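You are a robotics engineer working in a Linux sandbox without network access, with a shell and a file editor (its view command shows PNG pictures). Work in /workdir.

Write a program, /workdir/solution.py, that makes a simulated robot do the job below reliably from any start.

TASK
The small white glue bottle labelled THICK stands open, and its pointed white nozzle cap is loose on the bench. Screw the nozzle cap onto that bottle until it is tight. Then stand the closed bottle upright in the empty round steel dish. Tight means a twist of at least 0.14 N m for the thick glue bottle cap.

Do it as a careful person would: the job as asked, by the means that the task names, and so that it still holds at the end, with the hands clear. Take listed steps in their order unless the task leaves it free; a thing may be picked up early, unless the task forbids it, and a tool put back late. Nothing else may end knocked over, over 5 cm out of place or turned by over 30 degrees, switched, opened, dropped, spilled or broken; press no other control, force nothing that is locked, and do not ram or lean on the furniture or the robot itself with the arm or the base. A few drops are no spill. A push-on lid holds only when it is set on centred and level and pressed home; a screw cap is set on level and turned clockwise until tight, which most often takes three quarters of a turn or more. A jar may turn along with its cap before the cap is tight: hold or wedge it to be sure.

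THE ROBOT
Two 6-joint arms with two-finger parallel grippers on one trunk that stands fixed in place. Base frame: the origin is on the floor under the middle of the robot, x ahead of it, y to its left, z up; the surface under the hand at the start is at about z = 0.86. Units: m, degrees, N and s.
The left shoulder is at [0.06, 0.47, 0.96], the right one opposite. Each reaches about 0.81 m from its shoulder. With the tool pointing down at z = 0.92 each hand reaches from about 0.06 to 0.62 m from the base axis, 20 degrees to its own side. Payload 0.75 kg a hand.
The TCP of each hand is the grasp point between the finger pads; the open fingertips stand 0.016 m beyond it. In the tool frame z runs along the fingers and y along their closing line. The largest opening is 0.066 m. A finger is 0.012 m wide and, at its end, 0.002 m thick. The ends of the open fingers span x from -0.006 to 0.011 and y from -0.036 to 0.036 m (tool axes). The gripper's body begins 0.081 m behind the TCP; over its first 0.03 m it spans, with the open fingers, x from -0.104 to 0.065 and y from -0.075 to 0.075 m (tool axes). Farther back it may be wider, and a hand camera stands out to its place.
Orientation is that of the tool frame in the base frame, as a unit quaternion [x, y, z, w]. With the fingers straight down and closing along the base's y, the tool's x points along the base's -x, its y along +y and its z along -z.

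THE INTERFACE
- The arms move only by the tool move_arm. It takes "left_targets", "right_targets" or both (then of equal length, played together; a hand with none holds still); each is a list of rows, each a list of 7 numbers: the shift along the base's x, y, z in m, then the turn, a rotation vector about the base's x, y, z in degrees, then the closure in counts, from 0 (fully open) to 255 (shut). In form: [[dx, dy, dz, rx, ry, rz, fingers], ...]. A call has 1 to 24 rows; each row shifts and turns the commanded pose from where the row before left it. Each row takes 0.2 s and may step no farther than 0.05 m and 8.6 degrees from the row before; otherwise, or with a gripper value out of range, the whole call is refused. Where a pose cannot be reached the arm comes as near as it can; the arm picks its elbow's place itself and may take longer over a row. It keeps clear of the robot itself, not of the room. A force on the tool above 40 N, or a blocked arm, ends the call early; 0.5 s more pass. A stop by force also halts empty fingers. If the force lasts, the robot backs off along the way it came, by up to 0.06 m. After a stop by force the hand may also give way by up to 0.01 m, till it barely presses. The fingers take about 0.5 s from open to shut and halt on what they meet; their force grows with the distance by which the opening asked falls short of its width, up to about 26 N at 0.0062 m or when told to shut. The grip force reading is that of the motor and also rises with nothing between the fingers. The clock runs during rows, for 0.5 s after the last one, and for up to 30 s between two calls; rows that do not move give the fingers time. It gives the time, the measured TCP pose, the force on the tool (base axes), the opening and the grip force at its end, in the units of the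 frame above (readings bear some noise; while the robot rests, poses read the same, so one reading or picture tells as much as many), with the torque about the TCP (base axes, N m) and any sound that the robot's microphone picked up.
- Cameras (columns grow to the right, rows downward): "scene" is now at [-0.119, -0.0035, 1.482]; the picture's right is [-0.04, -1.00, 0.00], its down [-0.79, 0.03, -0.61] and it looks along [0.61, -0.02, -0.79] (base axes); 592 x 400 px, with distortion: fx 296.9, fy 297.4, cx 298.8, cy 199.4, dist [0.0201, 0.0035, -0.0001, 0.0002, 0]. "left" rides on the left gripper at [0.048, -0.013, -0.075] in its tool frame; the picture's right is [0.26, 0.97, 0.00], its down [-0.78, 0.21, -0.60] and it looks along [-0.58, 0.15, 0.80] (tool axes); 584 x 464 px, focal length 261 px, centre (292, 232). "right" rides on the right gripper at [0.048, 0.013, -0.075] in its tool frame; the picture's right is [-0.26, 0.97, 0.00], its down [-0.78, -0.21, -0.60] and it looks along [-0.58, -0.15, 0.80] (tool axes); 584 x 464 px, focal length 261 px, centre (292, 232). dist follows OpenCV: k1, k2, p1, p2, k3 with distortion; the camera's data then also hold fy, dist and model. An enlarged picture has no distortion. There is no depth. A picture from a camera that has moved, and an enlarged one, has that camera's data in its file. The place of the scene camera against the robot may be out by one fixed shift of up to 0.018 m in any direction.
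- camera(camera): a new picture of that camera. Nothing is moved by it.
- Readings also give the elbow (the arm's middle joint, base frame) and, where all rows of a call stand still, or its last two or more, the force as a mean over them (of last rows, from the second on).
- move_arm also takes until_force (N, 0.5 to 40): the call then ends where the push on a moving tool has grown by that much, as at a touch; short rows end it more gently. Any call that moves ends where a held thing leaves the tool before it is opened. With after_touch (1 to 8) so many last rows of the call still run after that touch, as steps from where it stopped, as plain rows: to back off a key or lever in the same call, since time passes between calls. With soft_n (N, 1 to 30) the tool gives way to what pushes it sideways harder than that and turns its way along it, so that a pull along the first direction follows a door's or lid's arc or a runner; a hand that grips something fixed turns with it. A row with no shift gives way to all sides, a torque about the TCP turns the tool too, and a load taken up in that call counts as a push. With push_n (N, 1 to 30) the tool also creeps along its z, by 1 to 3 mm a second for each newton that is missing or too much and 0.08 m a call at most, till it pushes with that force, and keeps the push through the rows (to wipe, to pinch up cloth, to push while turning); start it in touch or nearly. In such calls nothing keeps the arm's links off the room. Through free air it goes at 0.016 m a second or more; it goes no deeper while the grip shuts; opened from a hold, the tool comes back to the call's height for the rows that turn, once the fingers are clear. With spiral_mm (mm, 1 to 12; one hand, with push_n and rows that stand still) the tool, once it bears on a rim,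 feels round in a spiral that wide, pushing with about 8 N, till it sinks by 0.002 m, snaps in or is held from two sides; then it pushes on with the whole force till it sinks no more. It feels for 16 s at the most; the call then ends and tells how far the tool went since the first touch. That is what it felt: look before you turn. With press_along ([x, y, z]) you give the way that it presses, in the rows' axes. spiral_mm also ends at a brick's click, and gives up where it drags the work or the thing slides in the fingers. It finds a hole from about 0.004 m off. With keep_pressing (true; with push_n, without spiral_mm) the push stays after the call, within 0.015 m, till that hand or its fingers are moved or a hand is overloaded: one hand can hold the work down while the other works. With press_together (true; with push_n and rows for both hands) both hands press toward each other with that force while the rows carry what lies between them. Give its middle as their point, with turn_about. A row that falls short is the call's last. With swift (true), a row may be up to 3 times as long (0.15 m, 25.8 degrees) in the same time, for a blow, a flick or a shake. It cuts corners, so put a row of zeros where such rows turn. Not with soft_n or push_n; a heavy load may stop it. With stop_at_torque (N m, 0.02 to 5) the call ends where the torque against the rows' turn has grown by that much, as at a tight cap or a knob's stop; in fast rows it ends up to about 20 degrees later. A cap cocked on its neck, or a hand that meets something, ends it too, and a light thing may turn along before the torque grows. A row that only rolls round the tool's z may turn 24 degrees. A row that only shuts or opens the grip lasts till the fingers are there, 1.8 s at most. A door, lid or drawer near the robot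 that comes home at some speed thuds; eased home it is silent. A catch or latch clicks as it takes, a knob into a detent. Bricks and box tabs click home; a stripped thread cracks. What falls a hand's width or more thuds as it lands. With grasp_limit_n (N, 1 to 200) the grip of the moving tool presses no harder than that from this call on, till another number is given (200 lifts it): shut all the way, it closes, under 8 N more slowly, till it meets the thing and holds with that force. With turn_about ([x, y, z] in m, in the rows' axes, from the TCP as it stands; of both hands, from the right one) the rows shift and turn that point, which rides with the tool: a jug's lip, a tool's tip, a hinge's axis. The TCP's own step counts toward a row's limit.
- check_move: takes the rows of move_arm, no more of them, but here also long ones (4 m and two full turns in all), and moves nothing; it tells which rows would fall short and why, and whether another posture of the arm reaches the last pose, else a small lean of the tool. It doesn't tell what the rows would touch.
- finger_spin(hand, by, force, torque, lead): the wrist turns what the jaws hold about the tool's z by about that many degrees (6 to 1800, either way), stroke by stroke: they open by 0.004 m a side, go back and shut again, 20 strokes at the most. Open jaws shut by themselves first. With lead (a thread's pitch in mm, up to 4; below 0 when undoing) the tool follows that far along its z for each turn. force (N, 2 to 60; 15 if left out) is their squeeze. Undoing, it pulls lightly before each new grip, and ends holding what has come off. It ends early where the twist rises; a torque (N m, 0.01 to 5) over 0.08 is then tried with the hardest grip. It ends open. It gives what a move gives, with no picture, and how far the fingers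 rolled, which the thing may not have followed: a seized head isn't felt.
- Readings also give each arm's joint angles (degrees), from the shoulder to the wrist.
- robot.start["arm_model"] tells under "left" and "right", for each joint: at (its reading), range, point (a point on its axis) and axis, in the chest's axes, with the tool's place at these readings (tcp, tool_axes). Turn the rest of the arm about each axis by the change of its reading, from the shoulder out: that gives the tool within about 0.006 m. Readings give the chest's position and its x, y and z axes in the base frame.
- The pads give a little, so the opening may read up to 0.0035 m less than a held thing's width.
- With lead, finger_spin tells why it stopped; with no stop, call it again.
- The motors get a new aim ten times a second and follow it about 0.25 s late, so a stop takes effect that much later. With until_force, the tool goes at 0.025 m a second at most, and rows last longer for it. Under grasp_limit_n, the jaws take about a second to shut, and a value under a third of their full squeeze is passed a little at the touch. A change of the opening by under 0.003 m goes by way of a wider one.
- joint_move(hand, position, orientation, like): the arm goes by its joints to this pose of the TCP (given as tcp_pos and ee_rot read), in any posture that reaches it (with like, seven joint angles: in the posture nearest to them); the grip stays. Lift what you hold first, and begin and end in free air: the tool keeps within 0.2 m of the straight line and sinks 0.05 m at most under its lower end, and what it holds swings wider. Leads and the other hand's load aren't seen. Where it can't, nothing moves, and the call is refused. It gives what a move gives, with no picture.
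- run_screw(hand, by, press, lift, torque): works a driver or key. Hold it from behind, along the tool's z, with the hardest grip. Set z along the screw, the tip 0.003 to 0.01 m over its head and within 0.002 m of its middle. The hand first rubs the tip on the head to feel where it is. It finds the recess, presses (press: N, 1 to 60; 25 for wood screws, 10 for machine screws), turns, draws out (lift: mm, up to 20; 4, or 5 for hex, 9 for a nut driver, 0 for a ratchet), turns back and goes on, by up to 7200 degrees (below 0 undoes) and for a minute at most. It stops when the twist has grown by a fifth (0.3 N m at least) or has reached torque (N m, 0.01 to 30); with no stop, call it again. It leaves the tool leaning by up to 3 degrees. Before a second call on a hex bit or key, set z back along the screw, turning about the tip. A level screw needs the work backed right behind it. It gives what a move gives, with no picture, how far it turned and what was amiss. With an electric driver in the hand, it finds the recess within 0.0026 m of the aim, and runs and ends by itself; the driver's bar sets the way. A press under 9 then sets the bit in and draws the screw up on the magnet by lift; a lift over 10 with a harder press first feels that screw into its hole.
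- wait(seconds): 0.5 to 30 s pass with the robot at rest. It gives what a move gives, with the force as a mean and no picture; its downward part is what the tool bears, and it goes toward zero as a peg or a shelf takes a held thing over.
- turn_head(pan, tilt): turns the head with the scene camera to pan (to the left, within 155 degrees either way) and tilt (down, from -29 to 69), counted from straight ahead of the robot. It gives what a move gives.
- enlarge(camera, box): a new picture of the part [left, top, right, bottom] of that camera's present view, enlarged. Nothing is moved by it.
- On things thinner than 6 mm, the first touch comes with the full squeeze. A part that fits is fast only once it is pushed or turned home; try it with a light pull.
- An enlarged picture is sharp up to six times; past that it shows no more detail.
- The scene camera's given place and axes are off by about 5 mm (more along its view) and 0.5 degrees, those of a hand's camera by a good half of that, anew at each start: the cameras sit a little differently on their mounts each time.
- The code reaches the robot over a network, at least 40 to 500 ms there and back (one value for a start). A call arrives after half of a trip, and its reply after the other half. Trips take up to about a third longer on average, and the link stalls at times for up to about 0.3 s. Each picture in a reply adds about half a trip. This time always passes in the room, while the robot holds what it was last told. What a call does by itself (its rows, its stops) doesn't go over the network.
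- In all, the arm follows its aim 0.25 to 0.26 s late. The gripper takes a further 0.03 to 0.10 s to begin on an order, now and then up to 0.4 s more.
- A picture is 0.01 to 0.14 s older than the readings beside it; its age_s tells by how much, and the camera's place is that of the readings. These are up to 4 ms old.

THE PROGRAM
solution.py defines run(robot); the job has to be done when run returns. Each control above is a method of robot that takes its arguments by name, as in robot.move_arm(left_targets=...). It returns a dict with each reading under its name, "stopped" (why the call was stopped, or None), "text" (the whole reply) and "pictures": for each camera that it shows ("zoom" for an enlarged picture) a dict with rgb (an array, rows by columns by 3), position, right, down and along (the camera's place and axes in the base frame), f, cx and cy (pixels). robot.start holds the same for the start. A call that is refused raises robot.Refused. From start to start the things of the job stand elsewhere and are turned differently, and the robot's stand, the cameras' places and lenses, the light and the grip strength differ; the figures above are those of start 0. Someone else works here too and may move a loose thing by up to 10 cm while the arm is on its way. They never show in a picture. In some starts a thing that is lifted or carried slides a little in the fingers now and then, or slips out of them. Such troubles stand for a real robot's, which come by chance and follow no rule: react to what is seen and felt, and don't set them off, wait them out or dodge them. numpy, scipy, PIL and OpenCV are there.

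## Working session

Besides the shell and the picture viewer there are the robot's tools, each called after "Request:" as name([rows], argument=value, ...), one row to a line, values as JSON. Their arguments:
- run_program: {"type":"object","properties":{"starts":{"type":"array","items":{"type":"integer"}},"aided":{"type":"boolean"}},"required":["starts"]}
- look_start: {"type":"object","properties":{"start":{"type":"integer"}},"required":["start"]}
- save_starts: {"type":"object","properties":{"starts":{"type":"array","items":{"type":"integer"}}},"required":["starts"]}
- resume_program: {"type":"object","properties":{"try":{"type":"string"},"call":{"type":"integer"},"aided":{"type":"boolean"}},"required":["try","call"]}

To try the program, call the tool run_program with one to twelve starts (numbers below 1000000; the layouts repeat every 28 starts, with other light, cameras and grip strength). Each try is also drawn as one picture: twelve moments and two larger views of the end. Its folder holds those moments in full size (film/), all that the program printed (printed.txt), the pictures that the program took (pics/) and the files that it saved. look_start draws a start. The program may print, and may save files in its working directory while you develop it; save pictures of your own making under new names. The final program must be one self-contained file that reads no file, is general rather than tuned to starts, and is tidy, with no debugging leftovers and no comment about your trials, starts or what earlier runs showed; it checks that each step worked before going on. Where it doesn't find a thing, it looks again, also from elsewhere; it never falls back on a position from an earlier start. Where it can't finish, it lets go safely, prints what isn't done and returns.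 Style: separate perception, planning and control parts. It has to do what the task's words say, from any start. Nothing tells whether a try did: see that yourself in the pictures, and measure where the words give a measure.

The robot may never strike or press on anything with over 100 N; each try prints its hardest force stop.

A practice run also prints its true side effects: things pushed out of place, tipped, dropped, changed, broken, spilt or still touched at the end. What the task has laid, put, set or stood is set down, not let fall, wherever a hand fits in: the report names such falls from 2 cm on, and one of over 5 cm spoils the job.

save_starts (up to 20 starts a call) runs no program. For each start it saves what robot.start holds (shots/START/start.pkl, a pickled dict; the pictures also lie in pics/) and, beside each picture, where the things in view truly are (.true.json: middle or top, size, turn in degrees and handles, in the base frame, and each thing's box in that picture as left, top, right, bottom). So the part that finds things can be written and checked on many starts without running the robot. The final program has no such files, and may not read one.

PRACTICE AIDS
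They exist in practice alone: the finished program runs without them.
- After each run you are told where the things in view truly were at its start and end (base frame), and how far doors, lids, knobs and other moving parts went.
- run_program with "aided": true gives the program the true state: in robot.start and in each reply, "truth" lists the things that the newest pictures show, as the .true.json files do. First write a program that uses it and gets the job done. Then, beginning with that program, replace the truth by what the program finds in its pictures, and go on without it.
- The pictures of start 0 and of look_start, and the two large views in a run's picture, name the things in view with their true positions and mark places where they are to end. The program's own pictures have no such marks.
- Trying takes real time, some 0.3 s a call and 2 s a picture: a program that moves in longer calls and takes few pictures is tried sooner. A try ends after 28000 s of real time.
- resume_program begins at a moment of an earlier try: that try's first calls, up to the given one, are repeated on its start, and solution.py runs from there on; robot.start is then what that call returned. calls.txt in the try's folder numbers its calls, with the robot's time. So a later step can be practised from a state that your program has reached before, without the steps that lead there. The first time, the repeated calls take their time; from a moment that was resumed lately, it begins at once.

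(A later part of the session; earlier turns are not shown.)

```bash
cd /workdir; cat src/b_scene.py; cat src/c_plan.py
```

```text
# ======================================================================================
# Perception: the things on the bench
# ======================================================================================

def ruddiness(colours):
    """High on wood, near zero on white, steel and black."""
    return (colours[..., 0] - colours[..., 2]) / (colours[..., 0] + colours[..., 2] + 20)


def bench_grid(xs, ys):
    return np.stack(np.meshgrid(xs, ys, [BENCH_Z], indexing="ij"), axis=-1)[:, :, 0]


def find_strip(view):
    """The front and the back edge (x) of the bare wooden strip of the bench."""
    xs = np.arange(0.1, 0.8, 0.003)
    colours = np.median(view.sample(view.project(bench_grid(xs, np.arange(-0.3, 0.3, 0.01)))), axis=1)
    redness = colours[:, 0] - colours[:, 2]
    count, labels = cv2.connectedComponents(np.uint8(redness > 0.45 * np.percentile(redness, 85))[None])
    if count < 2:
        raise Failure("the bench is not in view")
    return xs[labels[0] == 1 + np.bincount(labels[0])[1:].argmax()][[0, -1]]


def pale_patches(view, front, back):
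    """Middle and radius of each patch on or by the strip that is paler than the wood."""
    strip = bench_grid(np.arange(front, back, 0.01), np.arange(-1, 1, 0.01)).reshape(-1, 3)
    strip = strip[view.shows(strip)]
    if len(strip) < 20:
        return []
    wood = np.median(view.sample(view.project(strip)[None])[0], axis=0)
    image = cv2.GaussianBlur(view.image, (0, 0), 1.0)
    pale = (ruddiness(image) < 0.62 * ruddiness(wood)) & (image[..., 2] > 0.95 * wood[2])
    pale = cv2.morphologyEx(np.uint8(pale), cv2.MORPH_CLOSE, np.ones((9, 9), np.uint8))
    patches = []
    for left, top, width, height, area in cv2.connectedComponentsWithStats(pale)[2][1:]:
        ray = view.axes @ np.r_[([left + width / 2, top + height / 2] - view.centre) / view.f, 1]
        middle = view.eye + ray * (BENCH_Z + 0.02 - view.eye[2]) / min(ray[2], -0.01)
        pixel = np.linalg.norm(middle - view.eye) / view.f
        if area * pixel ** 2 > 0.006 ** 2 and front - 0.03 < middle[0] < back + 0.12:
            patches.append((on_bench(middle), min(0.6 * max(width, height) * pixel, 0.1)))
    return patches


@dataclass
class Find:
    """A solid at rest on a spot of the bench, and how well it matches a view."""
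    match: float
    view: View
    solid: Solid
    spot: np.ndarray
    axis: np.ndarray


def search_bench(view, solid, spot, axes, span, blur):
    """The best match for a solid that rests within `span` of a spot, along one of the axes."""
    steps = np.arange(-span, span, 1.2 * blur * np.linalg.norm(spot - view.eye) / view.f)
    shifts = bench_grid(steps, steps).reshape(-1, 3) - BENCH_Z * UP
    best = Find(-1.0, view, solid, spot, axes[0])
    for axis in axes:
        points, tangents, share = visible_edges(view, solid, resting(solid, spot, axis), solid.size / 30)
        if share > 0.8:
            match, shift = best_shift(view, points, tangents, shifts, blur)
            if match > best.match:
                best = Find(match, view, solid, spot + shift, axis)
    return best


def find_resting(view, solid, spot, span, upright):
    """Search round a spot for a standing or a lying solid, first coarsely, then finely."""
    def axes(middle, degrees):
        return [UP] if upright else [yaw(d) @ middle for d in degrees]

    rough = search_bench(view, solid, spot, axes(np.array([1.0, 0, 0]), range(0, 360, 12)), span, 2.2)
    return search_bench(view, solid, rough.spot, axes(rough.axis, range(-8, 9, 2)), 0.005, 1.3)


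@dataclass
class Thing:
    """One of the job's things; while it rests where it was seen, it has a mark of the calibration."""
    solid: Solid
    pose: Pose
    mark: int = None

    @property
    def spot(self):
        return on_bench(self.pose.at(self.solid.anchor))


class World:
    """The bench and the things on it, as the cameras have shown them."""

    SHAPES = {"dish": [DISH], "bottle": [BOTTLE, CLOSED], "cap": [CAP]}
    FOUND, FITTED, SURE = 0.5, 0.5, 0.7
    SWINGS = np.radians([9, -9, 18, -18, 30, -30, 45, -45])

    def __init__(self, robot, hands):
        self.robot, self.hands = robot, hands
        self.lenses = dict(robot.start["pictures"])
        self.calibration = Calibration(hand.model for hand in hands)
        self.things, self.edge_marks = {}, []

    @property
    def strip(self):
        return [self.calibration.place(mark)[0] for mark in self.edge_marks]

    @property
    def closed(self):
        return "bottle" in self.things and self.things["bottle"].solid is CLOSED

    @property
    def missing(self):
        return [name for name in self.SHAPES if name not in self.things and not (name == "cap" and self.closed)]

    def _enlarge(self, camera, eye, axes, point, radius):
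        box = zoom_box(self.lenses[camera], eye, axes, point, radius)
        return self.robot.enlarge(camera=camera, box=box)["pictures"]["zoom"]

    def _scene_pose(self):
        eye, axes = camera_pose(self.lenses["scene"])
        return eye + self.calibration.scene_shift, axes

    def scene_view(self, point, radius):
        return View(self._enlarge("scene", *self._scene_pose(), point, radius), *self._scene_pose())

    def hand_view(self, hand, point, radius):
        """A hand camera's view round a point."""
        view = View(self._enlarge(hand.side, *hand.camera, point, radius), *hand.camera)
        for other in self.hands:
            position, axes = other.pose
            view.screens += [ConvexHull(position + finger @ axes.T).equations
                             for finger in on_both_fingers(FINGER_HULL, other.width)]
        return view

    def read_scene(self):
        """Take a whole scene picture, as is needed after each turn of the head."""
        self.lenses["scene"] = self.robot.camera(camera="scene")["pictures"]["scene"]
        if not self.edge_marks:
            view = View(self.lenses["scene"], *self._scene_pose())
            self.edge_marks = [self.calibration.add_ray(view.eye, on_bench([x, 0])) for x in find_strip(view)]

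    def measure_fingers(self, hand, opening):
        """Find where a hand's camera sits against its empty fingers."""
        model = hand.model
        picture = self._enlarge(hand.side, model.seat, model.seat_axes, PAD_MIDDLE, 0.033)
        shift, quality = fit_fingertips(View(picture, model.seat, model.seat_axes), opening)
        if quality > self.FITTED:
            model.finger_shift = shift
            self.calibration.solve()

    def _best_find(self, views, solids, upright):
        finds = [find_resting(view, solid, spot, radius + 0.015, upright)
                 for view in views for spot, radius in pale_patches(view, *self.strip) for solid in solids]
        return max((find for find in finds if find.match > self.FOUND), key=lambda find: find.match, default=None)

    def _settle(self, thing, find, from_scene):
        thing.pose = resting(find.solid, find.spot, find.axis)
        thing.mark = self.calibration.add_ray(find.view.eye, thing.pose.at(find.solid.anchor)) if from_scene else None
        return thing

    def search(self, views, from_scene):
        """Look for the things that are still missing, standing or else lying."""
        for name, solids in self.SHAPES.items():
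            if name in self.missing:
                find = self._best_find(views, solids, True)
                if find is None and name != "dish":
                    find = self._best_find(views, solids, False)
                if find is not None:
                    self.things[name] = self._settle(Thing(find.solid, None), find, from_scene)

    def has_moved(self, thing):
        """Whether the scene camera shows a thing at another place; if so, that place is taken over."""
        find = self._best_find([self.scene_view(thing.spot, 0.14)], [thing.solid], thing.pose.upright)
        moved = find is not None and level_distance(find.spot, thing.spot) > 0.012
        if moved:
            self._settle(thing, find, True)
        return moved

    def fit(self, hand, solid, guess, spans, holder=None):
        """A solid's pose near a guess as a hand's camera sees it; it may have swung in a holder's fingers."""
        guesses, best, best_quality = [guess], None, self.FITTED
        if holder is not None:
            guesses += [guess.swung(holder.point(PAD_MIDDLE), turn(a * holder.pose[1][:, 1])) for a in self.SWINGS]
        for span in spans:
            view = self.hand_view(hand, guess.at(solid.height / 2), solid.size / 2 + span)
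            if hand.load is not None and hand.load.solid is not solid:
                view.screens.append(ConvexHull(hand.load.solid.hull(hand.load.pose.out_of(*hand.pose))).equations)
            for start in guesses:
                pose, quality = fit_pose(view, solid, start, span, min(span, 0.03))
                if quality > self.SURE:
                    return pose
                if quality > best_quality:
                    best, best_quality = pose, quality
        if best is None:
            raise Failure(f"the {hand.side} camera does not show the {solid.name} where it should be")
        return best

    def sight(self, hand, thing):
        """Measure a resting thing with a hand's camera; if it stands, this also calibrates the arm."""
        spans = (0.015, 0.05) if self.calibration.knows(hand.model) else (0.05, 0.07)
        pose = self.fit(hand, thing.solid, thing.pose, spans)
        if thing.pose.upright:
            seen = pose.within(*hand.camera)
            thing.mark = self.calibration.add_sighting(hand.model, hand.q, thing.solid, seen, thing.mark)
            plausible = thing.mark is not None
        else:
            thing.mark = None
            plausible = not pose.upright and abs(pose.at(thing.solid.anchor)[2] - BENCH_Z - 0.015) < 0.025
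        if not plausible:
            raise Failure(f"the {thing.solid.name} is not where it was")
        thing.pose = pose
        for other in self.things.values():
            if other.mark is not None:
                other.pose = resting(other.solid, self.calibration.place(other.mark), other.pose.axis)

    def sight_load(self, hand):
        """Measure anew how a hand holds its load. A picture tells the direction better than the
        distance, so the known distance still counts unless the load has clearly slid."""
        load = hand.load
        pose = self.fit(hand, load.solid, load.pose.out_of(*hand.pose), (0.008, 0.02), hand).within(*hand.pose)
        seen, known = pose.at(load.grip.height), load.pose.at(load.grip.height)
        ray = unit(seen - hand.model.camera_in_tool()[0])
        farther = (known - seen) @ ray
        load.pose = Pose(pose.foot + 0.7 * (abs(farther) < 0.003) * farther * ray, pose.axis)


# ======================================================================================
# Planning
# ======================================================================================

@dataclass
class Grip:
    """Where the fingers take a thing: the point at `height` on its axis comes to `spot` in the tool."""
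    height: float
    spot: np.ndarray
    width: float
    force: float
    standoff: float

    @property
    def opening(self):
        return self.width + 0.025


HARDEST = 200
CAP_GRIP = Grip(0.0085, np.array([0.0015, 0, 0.0095]), 0.0177, HARDEST, 0.08)
TOP_GRIP = replace(CAP_GRIP, height=CAP_GRIP.height + CAP_SEAT + 0.0005, spot=np.array([0.003, 0, 0.0095]))
BODY_GRIP = Grip(0.033, np.array([0.004, 0, 0.004]), 0.031, 16, 0.1)
COUNTER_GRIP = Grip(0.022, np.array([0.004, 0, -0.003]), 0.031, HARDEST, 0.11)


@dataclass
class Stance:
    """How a hand stands to a thing: at slant 0 the fingers point along `side`, square to the thing's
    axis, and at slant 90 along the axis toward the foot. Ease runs from 0 (barely possible) to 1."""
    hand: "Hand"
    grip: Grip
    side: np.ndarray
    slant: float
    ease: float = 0.0

    def tool_pose(self, pose, back=0.0):
        axes = frame_about(pose.axis, self.side) @ tool_axes(0, self.slant)
        return pose.at(self.grip.height) - axes @ (self.grip.spot + back * UP), axes


@dataclass
class Load:
    """What a hand holds: its pose is in the tool's axes."""
    solid: Solid
    pose: Pose
    grip: Grip
    width: float

    @property
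    def slant(self):
        return np.degrees(np.arctan2(-self.pose.axis[2], -self.pose.axis[0]))

    def tool_pose(self, stance, goal):
        """The pose of the tool, close to a stance, that puts the load at a goal."""
        axes = stance.tool_pose(goal)[1]
        axes = turn_onto(axes @ self.pose.axis, goal.axis) @ axes
        return goal.at(stance.grip.height) - axes @ self.pose.at(stance.grip.height), axes


def comfort(chain, q):
    """How far a posture is from a stretched elbow, a straight wrist and the joints' limits (1: far)."""
    if q is None:
        return -1.0
    to_limit = np.degrees(min((q - chain.limits[:, 0]).min(), (chain.limits[:, 1] - q).min()))
    return min(1.0, (np.degrees(q[2]) - 20) / 40, (np.degrees(q[4]) - 10) / 30, to_limit / 15)


def joint_line(start, end):
    """Postures from one to another, a small step apart."""
    count = int(np.ceil(max(np.max(np.abs(end - start) / np.radians([2.5, 2.5, 3, 6, 6, 7])), 1)))
    return [start + (end - start) * (i + 1) / count for i in range(count)]


class Planner:
    """Chooses stances, places and routes that the arms can reach and that touch nothing."""

    # All that lies behind the wooden strip is taken for a wall of this height.
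    WALL_HEIGHT = 0.125
    EASY, POSSIBLE = 0.7, 0.25
    STANDING_SLANTS = (90, 75, 60, 45)
    ERECTING_SLANTS = (45, 40, 50, 135, 130, 140)

    def __init__(self, world):
        self.world = world

    def obstacles(self, apart_from=None):
        """The resting things as (spot, radius, top), but for those that cover a spot."""
        cylinders = []
        for thing in self.world.things.values():
            radius, height = ((thing.solid.radius, thing.solid.height) if thing.pose.upright
                              else (0.65 * thing.solid.height, 2 * thing.solid.radius))
            if apart_from is None or level_distance(thing.spot, apart_from) > radius:
                cylinders.append((thing.spot, radius, BENCH_Z + height))
        return cylinders

    def clearance(self, points, obstacles):
        x, y, z = points.T
        gaps = [np.maximum(self.world.strip[1] - x, z - BENCH_Z - self.WALL_HEIGHT)]
        gaps += [np.maximum(np.hypot(x - spot[0], y - spot[1]) - radius, z - top) for spot, radius, top in obstacles]
        return float(np.min(gaps))

    def ease(self, stance, pose):
        """How easily a hand comes up to a thing in a stance, and how little its wrist must twist."""
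        chain, obstacles = stance.hand.chain, self.obstacles(pose.at(stance.grip.height))
        fingers = np.vstack(on_both_fingers(FINGER_POINTS, stance.grip.opening))
        ease = 1.0
        for back in (0.0, stance.grip.standoff):
            position, axes = stance.tool_pose(pose, back)
            q = chain.posture(position, axes)
            ease = min(ease, comfort(chain, q))
            if ease < 0:
                return ease
            body = position + GRIPPER_POINTS @ axes.T
            gap = min(self.clearance(np.vstack([body, position + fingers @ axes.T]), obstacles),
                      1.5 * (body[:, 2].min() - BENCH_Z))
            ease = min(ease, gap / 0.025)
        return ease - 0.02 * (abs(q[3]) + 0.5 * abs(q[5]))

    def best_stance(self, hand, grip, slant, pose):
        sides = [yaw(d)[:, 0] for d in range(0, 360, 15)] if pose.upright else [UP, -UP]
        stances = [Stance(hand, grip, side, slant) for side in sides]
        for stance in stances:
            stance.ease = self.ease(stance, pose)
        return max(stances, key=lambda stance: stance.ease)

    def free_spots(self, thing=None):
        """Spots well inside the strip with room for a hand round them."""
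        front, back = self.world.strip
        spots = bench_grid(np.arange(front + 0.09, back - 0.06, 0.02), np.arange(-0.36, 0.37, 0.02)).reshape(-1, 3)
        others = [other for other in self.world.things.values() if other is not thing]
        return [spot for spot in spots
                if all(level_distance(spot, other.spot) > other.solid.size / 2 + 0.055 for other in others)]

    def capping_stance(self, hand, spot):
        """The stance for setting the cap on a bottle, with the wrist wound back; its ease is that of the whole turn."""
        neck, grip = Pose(spot + BOTTLE.height * UP, UP), replace(CAP_GRIP, standoff=0.025)
        stances = [Stance(hand, grip, yaw(hand.bearing(spot) + d)[:, 0], 90) for d in (90, 30, -30, -90)]
        return replace(stances[0], ease=min(self.ease(stance, neck) for stance in stances))

    def working_spots(self, hand, thing):
        """Free spots for a thing: first those where a hand can cap a bottle with ease, the nearest first."""
        def cost(spot):
            return (max(0.85 - self.capping_stance(hand, spot).ease, 0) + level_distance(spot, hand.chain.shoulder) / 2
                    + level_distance(spot, thing.spot) + abs(spot[0] - np.mean(self.world.strip)) / 2)

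        return sorted((spot for spot in self.free_spots(thing) if level_distance(spot, thing.spot) > 0.03), key=cost)

    def erectable_poses(self, hands, thing, spots):
        """Lying poses on some spots from which a hand can stand a thing up."""
        grip = CAP_GRIP if thing.solid is CAP else BODY_GRIP
        for spot, degrees in product(spots, range(0, 360, 30)):
            pose = resting(thing.solid, spot, yaw(degrees)[:, 0])
            if any(self.best_stance(hand, grip, slant, pose).ease > 0.5
                   for hand, slant in product(hands, self.ERECTING_SLANTS)):
                yield pose

    def transfer(self, hands, thing, goals):
        """The stance in which to take a thing, and the first of the goals that it is easy to bring it to."""
        grip = CAP_GRIP if thing.solid is CAP else BODY_GRIP
        goals = iter(goals)
        first = next(goals, None)
        if first is None:
            return None
        slants = self.STANDING_SLANTS if thing.pose.upright else self.ERECTING_SLANTS if first.upright else (0, 180)
        takes = [self.best_stance(hand, grip, slant, thing.pose) for hand in hands for slant in slants]
        takes = [take for take in takes if take.ease > self.POSSIBLE]
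        enough = min(self.EASY, max((take.ease for take in takes), default=1) - 0.05)
        best_ease, best = self.POSSIBLE, None
        for goal in chained([first], goals) if takes else ():
            for take in takes:
                ease = min(take.ease, self.best_stance(take.hand, grip, take.slant, goal).ease)
                if ease > best_ease + 0.02:
                    best_ease, best = ease, (take, goal)
            if best_ease >= enough:
                break
        return best

    def twisting_stances(self, turner, holder):
        """Where to hold the bottle aslant in the air, so that one hand turns the cap and the other holds the body."""
        middle = np.mean(self.world.strip)
        options = []
        for x, y, heading, pitch in product((middle, middle - 0.03), (0.03, 0.0, -0.03), (70, 60), (55, 50)):
            axis = -tool_axes(heading, pitch)[:, 2]
            pose = Pose(np.array([x, y, BENCH_Z + 0.105]) - 0.068 * axis, axis)
            hold = Stance(holder, COUNTER_GRIP, np.array([0, -axis[2], axis[1]]), 0)
            turning = Stance(turner, replace(TOP_GRIP, standoff=0.0), UP, 90)
            q = turner.chain.posture(*turning.tool_pose(pose))
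            if q is not None:
                turning.side = turn(axis * (np.radians(120) + q[5])) @ UP
                ease = min(self.ease(hold, pose), self.ease(turning, pose))
                options.append((ease - 2 * (middle - x), pose, turning, hold))
        ease, *plan = max(options, key=lambda option: option[0], default=(0,))
        if ease < self.POSSIBLE:
            raise Failure("the hands cannot meet over the bench")
        return plan

    def route(self, hand, position, axes):
        """The postures on the way to a pose: up, across and down. Things may have been moved, so the way
        across lies higher than they stand if it can, and else as clear of their known places as can be."""
        chain, (start, start_axes) = hand.chain, hand.pose
        here, there = hand.posture, chain.posture(position, axes)
        if comfort(chain, there) < -0.2:
            raise Failure(f"a place is out of the {hand.side} hand's reach")
        points = np.vstack([GRIPPER_POINTS, *on_both_fingers(FINGER_POINTS, hand.width)]
                           + ([hand.load.solid.hull(hand.load.pose)] if hand.load else []))
        obstacles = self.obstacles()
        tallest = max(top for _, _, top in obstacles) if hand.load and obstacles else BENCH_Z + CLOSED.height

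        def raised(q, point, point_axes, level):
            higher = chain.posture(np.r_[point[:2], level], point_axes) if level > point[2] else None
            return higher if comfort(chain, higher) > 0 else q

        def gaps(q):
            tcp, tool, _ = chain.forward(q)
            cloud = tcp + points @ tool.T
            lowest = cloud[:, 2].min()
            return min(self.clearance(cloud, obstacles), lowest - BENCH_Z, 0.022), min(lowest - tallest, 0.012)

        up, over, best_merit, best = here, there, -np.inf, None
        for level in np.arange(min(start[2], position[2]), BENCH_Z + 0.3, 0.008):
            up, over = raised(up, start, start_axes, level), raised(over, position, axes, level)
            clear, above = np.min([gaps(q) for q in [up] + joint_line(up, over)], axis=0)
            if clear > 0.003 and clear + above / 4 > best_merit + 0.001:
                best_merit, best = clear + above / 4, [here, up, over, there]
            if best_merit > 0.0239:
                break
        if best is None:
            raise Failure(f"the {hand.side} hand has no clear way")
        return [b for a, b in zip(best, best[1:]) if a is not b]
```

```bash
cd /workdir; cat src/d_ctrl.py
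```

```text
# ======================================================================================
# Control: the arms
# ======================================================================================

class Hand:
    """One arm, moved in true (calibrated) poses, with the joints' stiction allowed for."""

    # How far each joint's command runs ahead of the joint before it moves.
    DEAD_BAND = np.radians([0.17, 0.92, 0.49, 0.2, 0.25, 0.22])
    # How far the shoulder hangs under its command, for each metre that the arm reaches out.
    SAG = np.radians([0, 2.7, 0, 0, 0, 0])
    # Fine moves use the joints that stick least: the waist, the elbow and the wrist's bend.
    NIMBLE = np.array([1.0, 0.1, 1.0, 0.05, 1.0, 0.0])

    def __init__(self, robot, side, hands):
        self.robot, self.side, self.hands = robot, side, hands
        self.model = ArmModel(side, robot.start)
        self.chain = self.model.chain
        self.slack, self.closure, self.load = np.zeros(6), 0, None
        self.read(robot.start)

    def read(self, reply):
        value = {key[len(self.side) + 1:]: v for key, v in reply.items() if key.startswith(self.side + "_")}
        axes = Rotation.from_quat(value["ee_rot"]).as_matrix()
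        self.q = self.chain.inverse(np.array(value["tcp_pos"]), axes,
                                    np.radians(value["joint angles"])[self.chain.index])[0]
        self.width = value["width"]
        self.twist = -float(np.array(value["moment"]) @ axes[:, 2])

    @property
    def posture(self):
        """The true joint angles."""
        return self.q + self.model.offsets

    @property
    def pose(self):
        return self.chain.forward(self.posture)[:2]

    @property
    def camera(self):
        return self.model.camera(self.q)

    @property
    def holding(self):
        return self.load is not None and self.width > 0.5 * self.load.width

    def point(self, spot):
        """Where a spot given in the tool's axes is."""
        position, axes = self.pose
        return position + axes @ spot

    def bearing(self, point):
        """Heading from the shoulder to a point, in degrees."""
        dx, dy = point[:2] - self.chain.shoulder[:2]
        return np.degrees(np.arctan2(dy, dx))

    def call(self, control, **arguments):
        try:
            reply = getattr(self.robot, control)(**arguments)
        except self.robot.Refused as refusal:
            raise Failure(f"the robot refused a call: {refusal}")
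        for hand in self.hands:
            hand.read(reply)
        if reply["stopped"]:
            self.slack = np.zeros(6)
        for hand in self.hands:
            if hand.load is not None and not hand.holding:
                name, hand.load = hand.load.solid.name, None
                raise Failure(f"the {name} slipped out of the {hand.side} hand")
        if reply["stopped"]:
            raise Failure(f"the {self.side} arm was stopped: {reply['stopped']}")

    def play(self, steps, rest=1, **options):
        """Play shifts and turns (m, degrees), cut into rows that are allowed, then rest for some rows."""
        rows = []
        for step in steps:
            count = int(np.ceil(max(np.linalg.norm(step[:3]) / 0.045, np.linalg.norm(step[3:]) / 8.3, 1)))
            rows += [[*map(float, step / count), self.closure]] * count
        rows += [[0.0] * 6 + [self.closure]] * rest
        for i in range(0, len(rows), 24):
            self.call("move_arm", **{self.side + "_targets": rows[i:i + 24]}, **options)

    def _step(self, before, after):
        (p0, r0, _), (p1, r1, _) = self.chain.forward(before), self.chain.forward(after)
        return np.r_[p1 - p0, np.degrees(turn_vector(r1 @ r0.T))]

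    def _command(self, q):
        return q + self.DEAD_BAND * self.slack + self.SAG * self.chain.forward(q)[2][2]

    def follow(self, path):
        """Go through a list of true joint angles."""
        q, steps = self.q, []
        for target in np.array(path) - self.model.offsets:
            command = self._command(q)
            self.slack = np.where(np.abs(target - q) > 0.0005, np.sign(target - q), self.slack)
            steps.append(self._step(command, self._command(target)))
            q = target
        self.play(steps)

    def move(self, position, axes):
        """Go straight to a pose; a second go makes up for what the arm fell short."""
        for _ in range(2):
            start, start_axes = self.pose
            rotation = turn_vector(axes @ start_axes.T)
            count = int(np.ceil(max(np.linalg.norm(position - start) / 0.012, np.linalg.norm(rotation) / 0.08, 1)))
            q, path = self.posture, []
            for t in np.arange(1, count + 1) / count:
                q, error = self.chain.inverse(start + t * (position - start), turn(t * rotation) @ start_axes, q)
                if error > 0.004:
                    raise Failure(f"a pose is out of the {self.side} hand's reach")
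                path.append(q)
            self.follow(path)
            if np.linalg.norm(self.pose[0] - position) < 0.007:
                return

    def _nimble_step(self, q, spot, shift):
        _, axes, jacobian = self.chain.forward(q)
        rate = (jacobian[:3] - skew(axes @ spot) @ jacobian[3:]) * self.NIMBLE
        return self.NIMBLE * (rate.T @ np.linalg.solve(rate @ rate.T + 1e-5 * np.eye(3), shift))

    def poise(self, position, axes, spot, height):
        """Go to where nudges that lower a spot of the tool by `height` end in a pose."""
        q = self.chain.inverse(position, axes, self.posture)[0]
        self.move(*self.chain.forward(q + self._nimble_step(q, spot, height * UP))[:2])

    def nudge(self, spot, shift):
        """Shift a spot of the tool a little."""
        before = self.q
        self.play([self._step(before, before + self._nimble_step(self.posture, spot, shift))])
        self.slack = np.where(np.abs(self.q - before) > 0.001, np.sign(self.q - before), self.slack)

    def home_in(self, spot, target, tolerance=0.0012):
        """Nudge a spot of the tool onto a target."""
        for _ in range(12):
            error = target - self.point(spot)
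            if np.linalg.norm(error) < tolerance:
                return
            self.nudge(spot, np.clip(0.8 * error, -0.005, 0.005))
        if np.linalg.norm(target - self.point(spot)) > 0.004:
            raise Failure(f"the {self.side} hand is held up short of its aim")

    def lower(self, spot, target, beyond):
        """Nudge a spot of the tool down through a target, till it is `beyond` under it or bears on
        something. Gives its last height over the target."""
        heights = []
        for _ in range(30):
            error = target - self.point(spot)
            heights.append(-error[2])
            patience = 5 if heights[-1] < 0.005 else 7
            if heights[-1] < -beyond or len(heights) >= patience and heights[-patience] - heights[-1] < 0.001:
                break
            self.nudge(spot, np.r_[0.7 * error[:2], -np.clip(heights[-1] / 3, 0.0017, 0.003)])
        return heights[-1]

    def roll(self, degrees, spot, **options):
        """Roll about the tool's z through a spot of the tool; positive is clockwise, seen from the wrist."""
        axes, count = self.chain.forward(self.q)[1], int(np.ceil(abs(degrees) / 8))
        lever = [axes @ yaw(degrees * i / count) @ spot for i in range(count + 1)]
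        self.play([np.r_[a - b, axes[:, 2] * degrees / count] for a, b in zip(lever, lever[1:])], **options)
        self.slack[5] = np.sign(degrees) * self.chain.mirror

    def feel(self, degrees, spot):
        """Roll on a little, and give the twist that resists; the joint's friction is part of it."""
        self.roll(degrees, spot, rest=0)
        return self.twist

    def open(self, opening):
        self.load, self.closure = None, int(round(255 * (1 - opening / FULL_OPENING)))
        self.play([], rest=4)

    def shut(self, grip):
        """Shut the fingers; they must stop at the width of the thing."""
        self.closure = 255
        self.play([], rest=8, grasp_limit_n=grip.force)
        if not grip.width - 0.008 < self.width < grip.width + 0.003:
            raise Failure(f"the {self.side} hand's fingers stopped at {1000 * self.width:.0f} mm")
```

```bash
cd /workdir; cat src/e_job.py
```

```text
# ======================================================================================
# Control: the steps of the job
# ======================================================================================

class Skills:
    """Moves that are guided by the cameras and checked."""

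    def __init__(self, world, planner):
        self.world, self.planner = world, planner

    def travel(self, hand, position, axes):
        for posture in self.planner.route(hand, position, axes):
            hand.follow(joint_line(hand.posture, posture))

    def park(self, hand):
        """Take a hand out of the scene camera's view of the strip."""
        position = np.array([self.world.strip[0] + 0.03, hand.chain.shoulder[1], BENCH_Z + 0.19])
        if np.linalg.norm(hand.pose[0] - position) > 0.05:
            self.travel(hand, position, tool_axes(0, 90))
        if hand.model.finger_shift is None:
            hand.open(0.044)
            self.world.measure_fingers(hand, 0.044)

    def back_off(self, hand, distance):
        """Draw a hand back along its fingers, as far as it can go."""
        position, axes = hand.pose
        for back in np.arange(distance, 0.01, -0.02):
            if comfort(hand.chain, hand.chain.posture(position - back * axes[:, 2], axes)) > 0:
                return hand.move(position - back * axes[:, 2], axes)

    def pick(self, name, stance):
        """Close in on a thing, looking again at each stage, and grip it."""
        hand, grip, thing = stance.hand, stance.grip, self.world.things[name]
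        hand.open(grip.opening)
        self.travel(hand, *stance.tool_pose(thing.pose, grip.standoff))
        if self.world.has_moved(thing):
            raise Failure(f"the {name} has been moved")
        self.world.sight(hand, thing)
        for back in (0.065, 0.035):
            if self.planner.ease(stance, thing.pose) < 0.1:
                raise Failure(f"there is no room to grip the {name} this way")
            hand.move(*stance.tool_pose(thing.pose, back))
            self.world.sight(hand, thing)
        hand.move(*stance.tool_pose(thing.pose, 0.004))
        hand.home_in(grip.spot, thing.pose.at(grip.height))
        hand.shut(grip)
        hand.load = Load(thing.solid, thing.pose.within(*hand.pose), grip, hand.width)
        del self.world.things[name]

    def carry(self, hand, stance, goal, height):
        """Bring the load to some height over a goal, and look how it sits in the fingers."""
        self.travel(hand, *hand.load.tool_pose(stance, Pose(goal.foot + height * UP, goal.axis)))
        self.world.sight_load(hand)

    def stance_at(self, hand, goal):
        """The best stance at a goal for the way in which a hand holds its load."""
        return self.planner.best_stance(hand, hand.load.grip, hand.load.slant, goal)

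    def put(self, hand, goal):
        """Set the load down at a goal and let go."""
        stance = self.stance_at(hand, goal)
        self.carry(hand, stance, goal, 0.03)
        self.set_down(hand, stance, goal)

    def set_down(self, hand, stance, goal):
        load, grip = hand.load, stance.grip
        spot = load.pose.at(grip.height)
        hand.poise(*load.tool_pose(stance, goal), spot, 0.009)
        if hand.lower(spot, goal.at(grip.height), 0.0015) > 0.006:
            raise Failure(f"the {load.solid.name} does not come down to the bench")
        self.let_go(hand)

    def let_go(self, hand):
        load = hand.load
        self.world.things["cap" if load.solid is CAP else "bottle"] = Thing(load.solid, load.pose.out_of(*hand.pose))
        hand.open(load.grip.opening)
        self.back_off(hand, load.grip.standoff)

    def release(self, hand):
        """The last resort with a load: lower it where it is till it bears on something, and let go."""
        with suppress(Failure):
            hand.lower(PAD_MIDDLE, on_bench(hand.point(PAD_MIDDLE), 0.01), 0.0)
        if hand.holding:
            self.let_go(hand)

    def put_in_dish(self, hand):
        """Stand the load in the middle of the dish."""
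        dish = self.world.things["dish"]
        for _ in range(3):
            stance = self.stance_at(hand, dish_floor(dish))
            if stance.ease < self.planner.POSSIBLE:
                raise Failure(f"the dish is out of the {hand.side} hand's reach")
            self.carry(hand, stance, dish_floor(dish), 0.05)
            if not self.world.has_moved(dish):
                self.world.sight(hand, dish)
                hand.move(*hand.load.tool_pose(stance, Pose(dish_floor(dish).at(0.025), UP)))
                return self.set_down(hand, stance, dish_floor(dish))
        raise Failure("the dish keeps being moved")

    def _hover_over_neck(self, hand, bottle):
        """Bring the held cap over the bottle's neck, and measure both."""
        for _ in range(3):
            stance = self.planner.capping_stance(hand, bottle.spot)
            if stance.ease < 0.4:
                raise Failure("the bottle stands badly for setting the cap on")
            self.carry(hand, stance, Pose(bottle.pose.at(BOTTLE.height), UP), 0.025)
            if not self.world.has_moved(bottle):
                self.world.sight(hand, bottle)
                return stance
        raise Failure("the bottle keeps being moved")

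    def _seat_cap(self, hand, bottle):
        """Lower the cap over the neck; where it meets the rim, lift it, look and try again."""
        load = hand.load
        for _ in range(5):
            self.world.sight_load(hand)
            self.world.sight(hand, bottle)
            if not bottle.pose.upright:
                raise Failure("the bottle has fallen over")
            neck = bottle.pose.at(BOTTLE.height)
            if hand.lower(load.pose.foot, neck, 0.004) < -0.0025:
                return True
            hand.home_in(load.pose.foot, neck + 0.008 * UP, 0.002)
        return False

    def start_cap(self, hand):
        """Set the held cap on the bottle and turn it till the thread holds; the bottle becomes the load."""
        load, bottle = hand.load, self.world.things["bottle"]
        for _ in range(3):
            stance = self._hover_over_neck(hand, bottle)
            if angle_between(load.pose.axis, -UP) > 5 or not -0.002 < load.pose.at(0.007)[0] < 0.005:
                raise Failure("the cap sits askew in the fingers")
            hand.poise(*load.tool_pose(stance, Pose(bottle.pose.at(BOTTLE.height), UP)), load.pose.foot, 0.012)
            if self._seat_cap(hand, bottle):
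                hand.roll(120, load.pose.foot, push_n=6)
                if self._lift_bottle(hand, bottle):
                    return
        raise Failure("the cap does not catch the bottle's thread")

    def _lift_bottle(self, hand, bottle):
        """Lift the cap a little, and see whether the bottle comes along."""
        load = hand.load
        hand.home_in(load.pose.foot, hand.point(load.pose.foot) + 0.016 * UP, 0.003)
        cap = load.pose.out_of(*hand.pose)
        body = self.world.fit(hand, BODY, Pose(cap.at(-0.06), cap.axis), (0.02, 0.03))
        if (cap.foot - body.foot) @ cap.axis > BOTTLE.height:
            return False
        hand.load = Load(CLOSED, Pose(load.pose.at(-CAP_SEAT - 0.001), load.pose.axis), TOP_GRIP, load.width)
        del self.world.things["bottle"]
        return True

    def _hold_body(self, hold, body):
        """Grip the body of the bottle that the other hand holds in the air."""
        hand, grip = hold.hand, hold.grip
        hand.open(FULL_OPENING)
        self.travel(hand, *hold.tool_pose(body, grip.standoff))
        for back, spans in ((0.075, (0.04, 0.06)), (0.04, (0.015, 0.03)), (0.006, (0.01, 0.02))):
            body = self.world.fit(hand, BODY, body, spans)
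            hand.move(*hold.tool_pose(body, back))
        body = self.world.fit(hand, BODY, body, (0.006, 0.015))
        hand.home_in(grip.spot, body.at(grip.height), 0.0015)
        hand.shut(grip)
        hand.load = Load(CLOSED, body.within(*hand.pose), grip, hand.width)

    def _grip_cap_anew(self, hand, holder, bottle):
        """While the other hand holds the body, grip the cap squarely and in the middle of the pads."""
        grip = TOP_GRIP
        for _ in range(3):
            bottle = self.world.fit(hand, CLOSED, bottle, (0.01, 0.02), holder)
            axes = hand.pose[1]
            if angle_between(axes[:, 2], -bottle.axis) > 3:
                axes = turn_onto(axes[:, 2], -bottle.axis) @ axes
                hand.move(bottle.at(grip.height) - axes @ grip.spot, axes)
            elif np.linalg.norm(hand.point(grip.spot) - bottle.at(grip.height)) < 0.0015:
                break
            hand.home_in(grip.spot, bottle.at(grip.height), 0.001)
        hand.shut(grip)
        hand.load = Load(CLOSED, bottle.within(*hand.pose), grip, hand.width)

    def _stroke(self, hand, holder, bottle):
        """One turn of the cap from a new grip; gives the twist that it was seen to bear. The wrist sticks
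        at times and then reads high, so the measure is the lower readings of some short last steps,
        against those of the wrist turning freely."""
        spot = TOP_GRIP.spot
        hand.open(TOP_GRIP.opening)
        if hand.q[5] > 0:
            hand.roll(-120 - np.degrees(hand.q[5]), spot)
        free = [hand.feel(3, spot) for _ in range(12)][1:]
        self._grip_cap_anew(hand, holder, bottle)
        twists, steps_left = free[:], 10
        while steps_left and hand.q[5] < np.radians(165) and hand.width > hand.load.width - 0.001:
            bears = steps_left < 10 or np.mean(twists[-6:]) - np.mean(free) > TWIST_ASKED
            twists.append(hand.feel(1.3 if bears else 4, spot))
            steps_left -= bears
        return float(np.percentile(twists[-10:], 30) - np.percentile(free, 30))

    def tighten(self, turner, holder):
        """Hold the body with one hand and turn the cap with the other till it is tight; gives the twist."""
        pose, turning, hold = self.planner.twisting_stances(turner, holder)
        self.carry(turner, turning, pose, 0.0)
        bottle = turner.load.pose.out_of(*turner.pose)
        self._hold_body(hold, bottle)
        twist = 0.0
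        for _ in range(4):
            try:
                twist = max(twist, self._stroke(turner, holder, bottle))
                if twist > TWIST_AIM:
                    break
            except Failure:
                if not holder.holding:
                    raise
        turner.open(TOP_GRIP.opening)
        self._grip_cap_anew(turner, holder, bottle)
        holder.open(FULL_OPENING)
        self.back_off(holder, hold.grip.standoff)
        self.park(holder)
        return twist


TWIST_ASKED, TWIST_AIM = 0.14, 0.18


def dish_floor(dish):
    return Pose(dish.pose.at(0.002), UP)


class Job:
    """Looks at the bench, does the next step that it calls for, and begins anew after any failure."""

    ROUNDS = 20

    def __init__(self, robot):
        self.hands = []
        self.hands += [Hand(robot, side, self.hands) for side in ("left", "right")]
        self.left, self.right = self.hands
        self.world = World(robot, self.hands)
        self.planner = Planner(self.world)
        self.skills = Skills(self.world, self.planner)
        self.tight = False

    def aim_head(self, pan):
        self.right.call("turn_head", pan=pan, tilt=50)
        self.world.read_scene()

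    def survey(self):
        """Find the things with the scene camera; for what is missing, look from elsewhere."""
        world = self.world
        for hand in self.hands:
            self.skills.park(hand)
        world.things = {}
        middle = np.mean(world.strip)
        world.search([world.scene_view(on_bench([middle + 0.01, y]), 0.16) for y in (-0.34, 0.0, 0.34)], True)
        for y in (-0.1, 0.1, -0.3, 0.3, -0.55, 0.55):
            if world.missing:
                hand, spot = self.left if y > 0 else self.right, on_bench([middle, y])
                axes = tool_axes(hand.bearing(spot) + np.sign(y) * 20, 90)
                self.skills.travel(hand, spot + 0.17 * UP + 0.09 * axes[:, 0], axes)
                world.search([world.hand_view(hand, spot, 0.3)], False)
                self.skills.park(hand)
        if world.missing:
            raise Failure("not found: the " + " and the ".join(world.missing))

    def shift(self, name, goals):
        """Take a thing to the first of some goals that a hand can manage."""
        plan = self.planner.transfer(self.hands, self.world.things[name], goals)
        if plan is None:
            return False
        stance, goal = plan
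        self.skills.pick(name, stance)
        self.skills.put(stance.hand, goal)
        return True

    def bring_to_right_hand(self, name):
        """Stand a thing where the right hand can work on it from above."""
        thing, planner = self.world.things[name], self.planner
        spots = planner.working_spots(self.right, thing)
        if not (self.shift(name, (Pose(spot, UP) for spot in spots))
                or not thing.pose.upright and self.shift(name, planner.erectable_poses(self.hands, thing, spots))):
            raise Failure(f"no hand can move the {name}")

    def close_bottle(self):
        """Put the cap on if it is still loose on the bench, and screw it tight."""
        right, skills, things = self.right, self.skills, self.world.things
        bottle = things["bottle"]
        if not bottle.pose.upright or self.planner.capping_stance(right, bottle.spot).ease < 0.6:
            return self.bring_to_right_hand("bottle")
        name, grip = ("bottle", replace(TOP_GRIP, standoff=0.05)) if self.world.closed else ("cap", CAP_GRIP)
        stance = self.planner.best_stance(right, grip, 90, things[name].pose)
        if not things[name].pose.upright or stance.ease < 0.35:
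            return self.bring_to_right_hand(name)
        skills.pick(name, stance)
        if name == "cap":
            skills.start_cap(right)
        twist = skills.tighten(right, self.left)
        print(f"The cap is turned to a twist of {twist:.2f} N m.")
        self.tight = twist > TWIST_ASKED
        if self.tight and skills.stance_at(right, dish_floor(things["dish"])).ease > 0.45:
            skills.put_in_dish(right)
        else:
            self.put_aside(right, things["dish"].spot if self.tight else right.pose[0])

    def put_aside(self, hand, near):
        """Stand a hand's load on the free spot nearest to a point or, if that can't be done, lay it there."""
        spots = sorted(self.planner.free_spots(), key=lambda spot: level_distance(spot, near))
        lying = [yaw(degrees)[:, 0] for degrees in range(0, 360, 45)]
        for spot, axis in chained(product(spots, [UP]), product(spots, lying)):
            goal = resting(hand.load.solid, spot, axis)
            if self.skills.stance_at(hand, goal).ease > 0.6:
                return self.skills.put(hand, goal)
        raise Failure(f"there is no place to set the {hand.load.solid.name} down")

    def deliver(self):
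        """Bring the closed bottle to the dish, or at least nearer to it."""
        bottle, dish = self.world.things["bottle"], self.world.things["dish"]
        plan = self.planner.transfer(self.hands, bottle, [dish_floor(dish)])
        if plan is not None:
            self.skills.pick("bottle", plan[0])
            return self.skills.put_in_dish(plan[0].hand)
        spots = sorted(self.planner.free_spots(bottle), key=lambda spot: level_distance(spot, dish.spot))
        if not self.shift("bottle", (Pose(spot, UP) for spot in spots)):
            self.bring_to_right_hand("bottle")

    def clear(self, hand):
        """Set down what a hand still holds, and draw it back."""
        if hand.holding:
            with suppress(Failure):
                self.put_aside(hand, hand.pose[0])
        if hand.holding:
            self.skills.release(hand)
        elif hand.pose[0][2] < BENCH_Z + 0.15:
            hand.open(min(max(hand.width + 0.02, 0.045), FULL_OPENING))
            self.skills.back_off(hand, 0.08)
        self.skills.park(hand)

    def recover(self):
        """After a failure: clear both hands, the empty one first."""
        if self.right.holding:
            self.left.load = None
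        for hand in sorted(self.hands, key=lambda hand: hand.holding):
            try:
                self.clear(hand)
            except Failure as failure:
                print(f"While clearing up: {failure}.")

    @property
    def delivered(self):
        bottle, dish = self.world.things["bottle"], self.world.things["dish"]
        return bottle.pose.upright and level_distance(bottle.spot, dish.spot) < 0.017

    def run(self):
        self.aim_head(0)
        for _ in range(self.ROUNDS):
            try:
                self.survey()
                self.tight = self.tight and self.world.closed
                if not self.tight:
                    self.close_bottle()
                elif not self.delivered:
                    self.deliver()
                else:
                    print("Done: the bottle is closed tight and stands in the dish.")
                    return
            except Failure as failure:
                print(f"Beginning anew: {failure}.")
                self.recover()
        print("Not done: " + ("the bottle is not in the dish." if self.tight else
                              "the cap is not tight and the bottle is not in the dish."))


def run(robot):
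    Job(robot).run()
```

```bash
cd /workdir; cat dev/full.py; cat dev/dbg.py; cat dev/x_drop.py; cat solution.py; cat dev/build.py; ls dev; nproc
```

```text
import sys; sys.path.insert(0,'/workdir/dev'); import dbg
dbg.TRACE=9
def run(robot): dbg.main(robot)
"""dev wrapper: runs core.Job with tracing"""
import sys,time,pickle,traceback; sys.path.insert(0,'/workdir/dev')
from util import *
import core
TRACE=0
LOG=open('log.txt','w')
def log(*a): print(*a,file=LOG,flush=True)
def instrument(robot,job,drawing=True):
    t0=time.time()
    def tag(): return f"[{robot.n} t{robot.last.get('time') or ''}]"
    def wrap(cls,name,fmt=None):
        f=getattr(cls,name)
        def g(*a,**k):
            try: r=f(*a,**k)
            except Failure as e: log(tag(),name,'FAIL',e); raise
            if fmt: 
                s=fmt(r,*a,**k)
                if s: log(tag(),name,s)
            return r
        setattr(cls,name,staticmethod(g) if isinstance(cls.__dict__.get(name),staticmethod) else g)
    def tr(solid):
        t=robot.truth.get({'cap':CAPN,'dish':DISHN}.get(solid.name,BOT)); return t
    def err(solid,pose):
        t=tr(solid)
        if not t: return ''
        h=0.058 if solid in(CLOSED,BODY) else solid.height
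        return f"err {(pose.at(h/2)-t['centre'])*1000} truetilt {t['tilt']}"
    fp=core.fit_pose
    def fit_pose(view,solid,guess,span,depth,**k):
        pose,q=fp(view,solid,guess,span,depth,**k)
        if drawing: draw(view,[(solid,pose)],f'{robot.n}_{solid.name[:3]}')
        log(tag(),f'  fit {solid.name} span {span} q {q:.2f} share {visible_edges(view,solid,pose)[2]:.2f} shift {(pose.at(solid.anchor)-guess.at(solid.anchor))*1000} dtilt {angle_between(pose.axis,guess.axis):.1f}',err(solid,pose)); return pose,q
    core.fit_pose=fit_pose
    ff=core.fit_fingertips
    def fft(*a): r=ff(*a); log(tag(),'fingers',r[0]*1000,'%.2f'%r[1]); return r
    core.fit_fingertips=fft
    wrap(World,'_best_find',lambda r,w,v,s,u: f"{s[0].name} up={u} "+(f"{r.solid.name} {r.match:.2f} {r.spot[:2]*1000} {r.axis} {err(r.solid,resting(r.solid,r.spot,r.axis))}" if r else 'None'))
    wrap(World,'sight',lambda r,w,h,t: f"mark {t.mark} cost {w.calibration.cost:.0f} off {np.degrees(h.model.offsets)} {err(t.solid,t.pose)}")
    wrap(World,'sight_load',lambda r,w,h,*a: f"foot {h.load.pose.foot*1000} axis {h.load.pose.axis} w {h.width*1000:.1f}")
    wrap(Planner,'transfer',lambda r,*a: r and f"{r[0].hand.side} slant {r[0].slant} ease {r[0].ease:.2f} goal {r[1].foot} {r[1].axis}")
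    wrap(Planner,'twisting_stances',lambda r,*a: f"{r[0].at(0.068)} {r[0].axis}")
    wrap(Skills,'travel',lambda r,s,h,p,A: f"{h.side} to {p*1000} miss {(h.pose[0]-p)*1000} q {np.degrees(h.q).round()}")
    wrap(Skills,'pick',lambda r,s,n,st: f"{n} slant {st.slant} ease {st.ease:.2f} w {st.hand.width*1000:.1f} foot {st.hand.load.pose.foot*1000}")
    wrap(Hand,'home_in',lambda r,h,s,t,*a: f"{(t-h.point(s))*1000}")
    trace=[]
    wrap(Hand,'nudge',lambda r,h,s,d: trace.append(('n',h.point(s))))
    def path(t): s=' '.join(k+'%.1f,%.1f,%.1f'%tuple((p-t)*1000) for k,p in trace[-TRACE:] if TRACE and np.linalg.norm(p-t)<0.025); trace.clear(); return s
    wrap(Hand,'lower',lambda r,h,s,t,*b: f"{(h.point(s)-t)*1000} <{path(t)}> tilt {h.load.pose.out_of(*h.pose).tilt:.1f} F {robot.last.get(h.side+'_force')}")
    wrap(Hand,'roll',lambda r,h,d,s,**k: abs(d)>20 and f"{d} tcp {h.pose[0]*1000} twist {h.twist:.2f}")
    felt=[]
    def feel(r,h,d,s): felt.append(f"{r*100:.0f}"+(f"/{h.width*1000:.1f}" if h.load and abs(h.width-h.load.width)>0.00015 else ''))
    wrap(Hand,'feel',feel)
    def yaws(): robot.camera(camera='right'); return f"yaw cap {robot.truth[CAPN]['yaw']} bot {robot.truth[BOT]['yaw']}" if CAPN in robot.truth and BOT in robot.truth else ''
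    def flush(): s=' '.join(felt); felt.clear(); return s
    wrap(Skills,'_grip_cap_anew',lambda r,s,h,o,b: f"free: {flush()} | q6 {np.degrees(h.q[5]):.0f} cap at {h.load.pose.at(h.load.grip.height)*1000} axis {h.load.pose.axis} {yaws()}")
    wrap(Skills,'_stroke',lambda r,s,h,o,b: f"{r:.3f}: {flush()} | q6 {np.degrees(h.q[5]):.0f} {yaws()}")
    wrap(Hand,'shut',lambda r,h,g: f"{h.side} w {h.width*1000:.1f} f {robot.last.get(h.side+'_grasp_force')}")
    wrap(Skills,'_lift_bottle',lambda r,*a: str(r))
    call=Hand.call
    def c(h,control,**k):
        try: call(h,control,**k)
        finally:
            e=extra(robot.last)
            if 'sound' in e or 'stop' in e: log(tag(),'   !!',e[:300])
    Hand.call=c
    sv=Job.survey
    def survey(j):
        for h in j.hands: j.skills.park(h)
        snap(robot,j,f'state_{robot.n}.pkl'); log(tag(),'--- survey'); sv(j)
    Job.survey=survey
def snap(robot,job,name):
    w=job.world; w.robot=None
    for h in job.hands: h.robot=None
    pickle.dump(job,open(name,'wb')); w.robot=robot
    for h in job.hands: h.robot=robot
def main(robot,state=None,**k):
    robot=Spy(robot); t=time.time()
    if state:
        job=pickle.load(open(state,'rb')); job.world.robot=robot
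        for h in job.hands: h.robot=robot
        job.hands[0].call('wait',seconds=0.5)
    else: job=Job(robot)
    instrument(robot,job,**k)
    job.run()
    print('calls',robot.n,'real %.0f s'%(time.time()-t),'cpu %.0f'%time.process_time())
def restore(robot,state,**k):
    robot=Spy(robot); job=pickle.load(open(state,'rb')); job.world.robot=robot
    for h in job.hands: h.robot=robot
    job.hands[0].call('wait',seconds=0.5); instrument(robot,job,**k); return robot,job
"""practice: let go of a load in mid-air to exercise the recovery"""
import sys,os,re; sys.path.insert(0,'/workdir/dev'); import dbg
from util import *
dbg.TRACE=4
MODES=dict(cap=(CAP,1),open=(BOTTLE,1),closed_r=(CLOSED,1),closed_l=(CLOSED,2),closed_dish=(CLOSED,3))
def setup(mode,share,tilt=0):
    solid,nth=MODES[mode]; count=[0]
    carry=Skills.carry
    def c(s,hand,stance,goal,height):
        if hand.load.solid is solid:
            count[0]+=1
            if count[0]==nth:
                way=s.planner.route(hand,*hand.load.tool_pose(stance,Pose(goal.foot+height*UP,goal.axis)))
                path=[q for a,b in zip([hand.posture]+way,way) for q in joint_line(a,b)]
                hand.follow(path[:max(2,int(share*len(path)))])
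                if tilt:
                    p,A=hand.pose; hand.move(p+0.005*UP,turn(np.radians(tilt)*A[:,1])@A)
                dbg.log('DROP',mode,'foot',hand.load.pose.out_of(*hand.pose).foot*1000)
                hand.closure=0; hand.play([],rest=3); hand.closure=255; hand.play([],rest=6)
        carry(s,hand,stance,goal,height)
    Skills.carry=c
def pick(robot,table):
    c=[t for t in robot.start['truth'] if t['name']==BOT][0]['centre']
    key=min(table,key=lambda k:np.hypot(k[0]-c[0],k[1]-c[1])); dbg.log('MODE',table[key]); setup(*table[key])
import sys; sys.path.insert(0,'/workdir/dev'); import dbg, x_drop
T={(.264,-.068):('cap',.6,20),(.259,.024):('closed_r',1.0),(.295,-.014):('closed_l',.8,-25),(.405,-.127):('cap',.3,-20),
   (.455,-.139):('open',.7,25),(.517,-.003):('open',.5,-25),(.401,-.075):('closed_dish',1.0,25),(.443,-.035):('closed_r',.8)}
def run(robot): x_drop.pick(robot,T); dbg.main(robot)
import glob
src=''.join(open(f).read() for f in sorted(glob.glob('/workdir/src/*.py')))
open('/workdir/dev/core.py','w').write(src)
__pycache__
build.py
bundle.py
core.py
dbg.py
ed.py
fingerfit.py
fit_sag.py
full.py
kin.py
mont.py
plot.py
shapefit.py
t1.py
t10.py
t11.py
t2.py
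t3.py
t4.py
t5.py
t6.py
t7.py
t8.py
t9.py
util.py
vis.py
x_drop.py
x_sag.py
2
```

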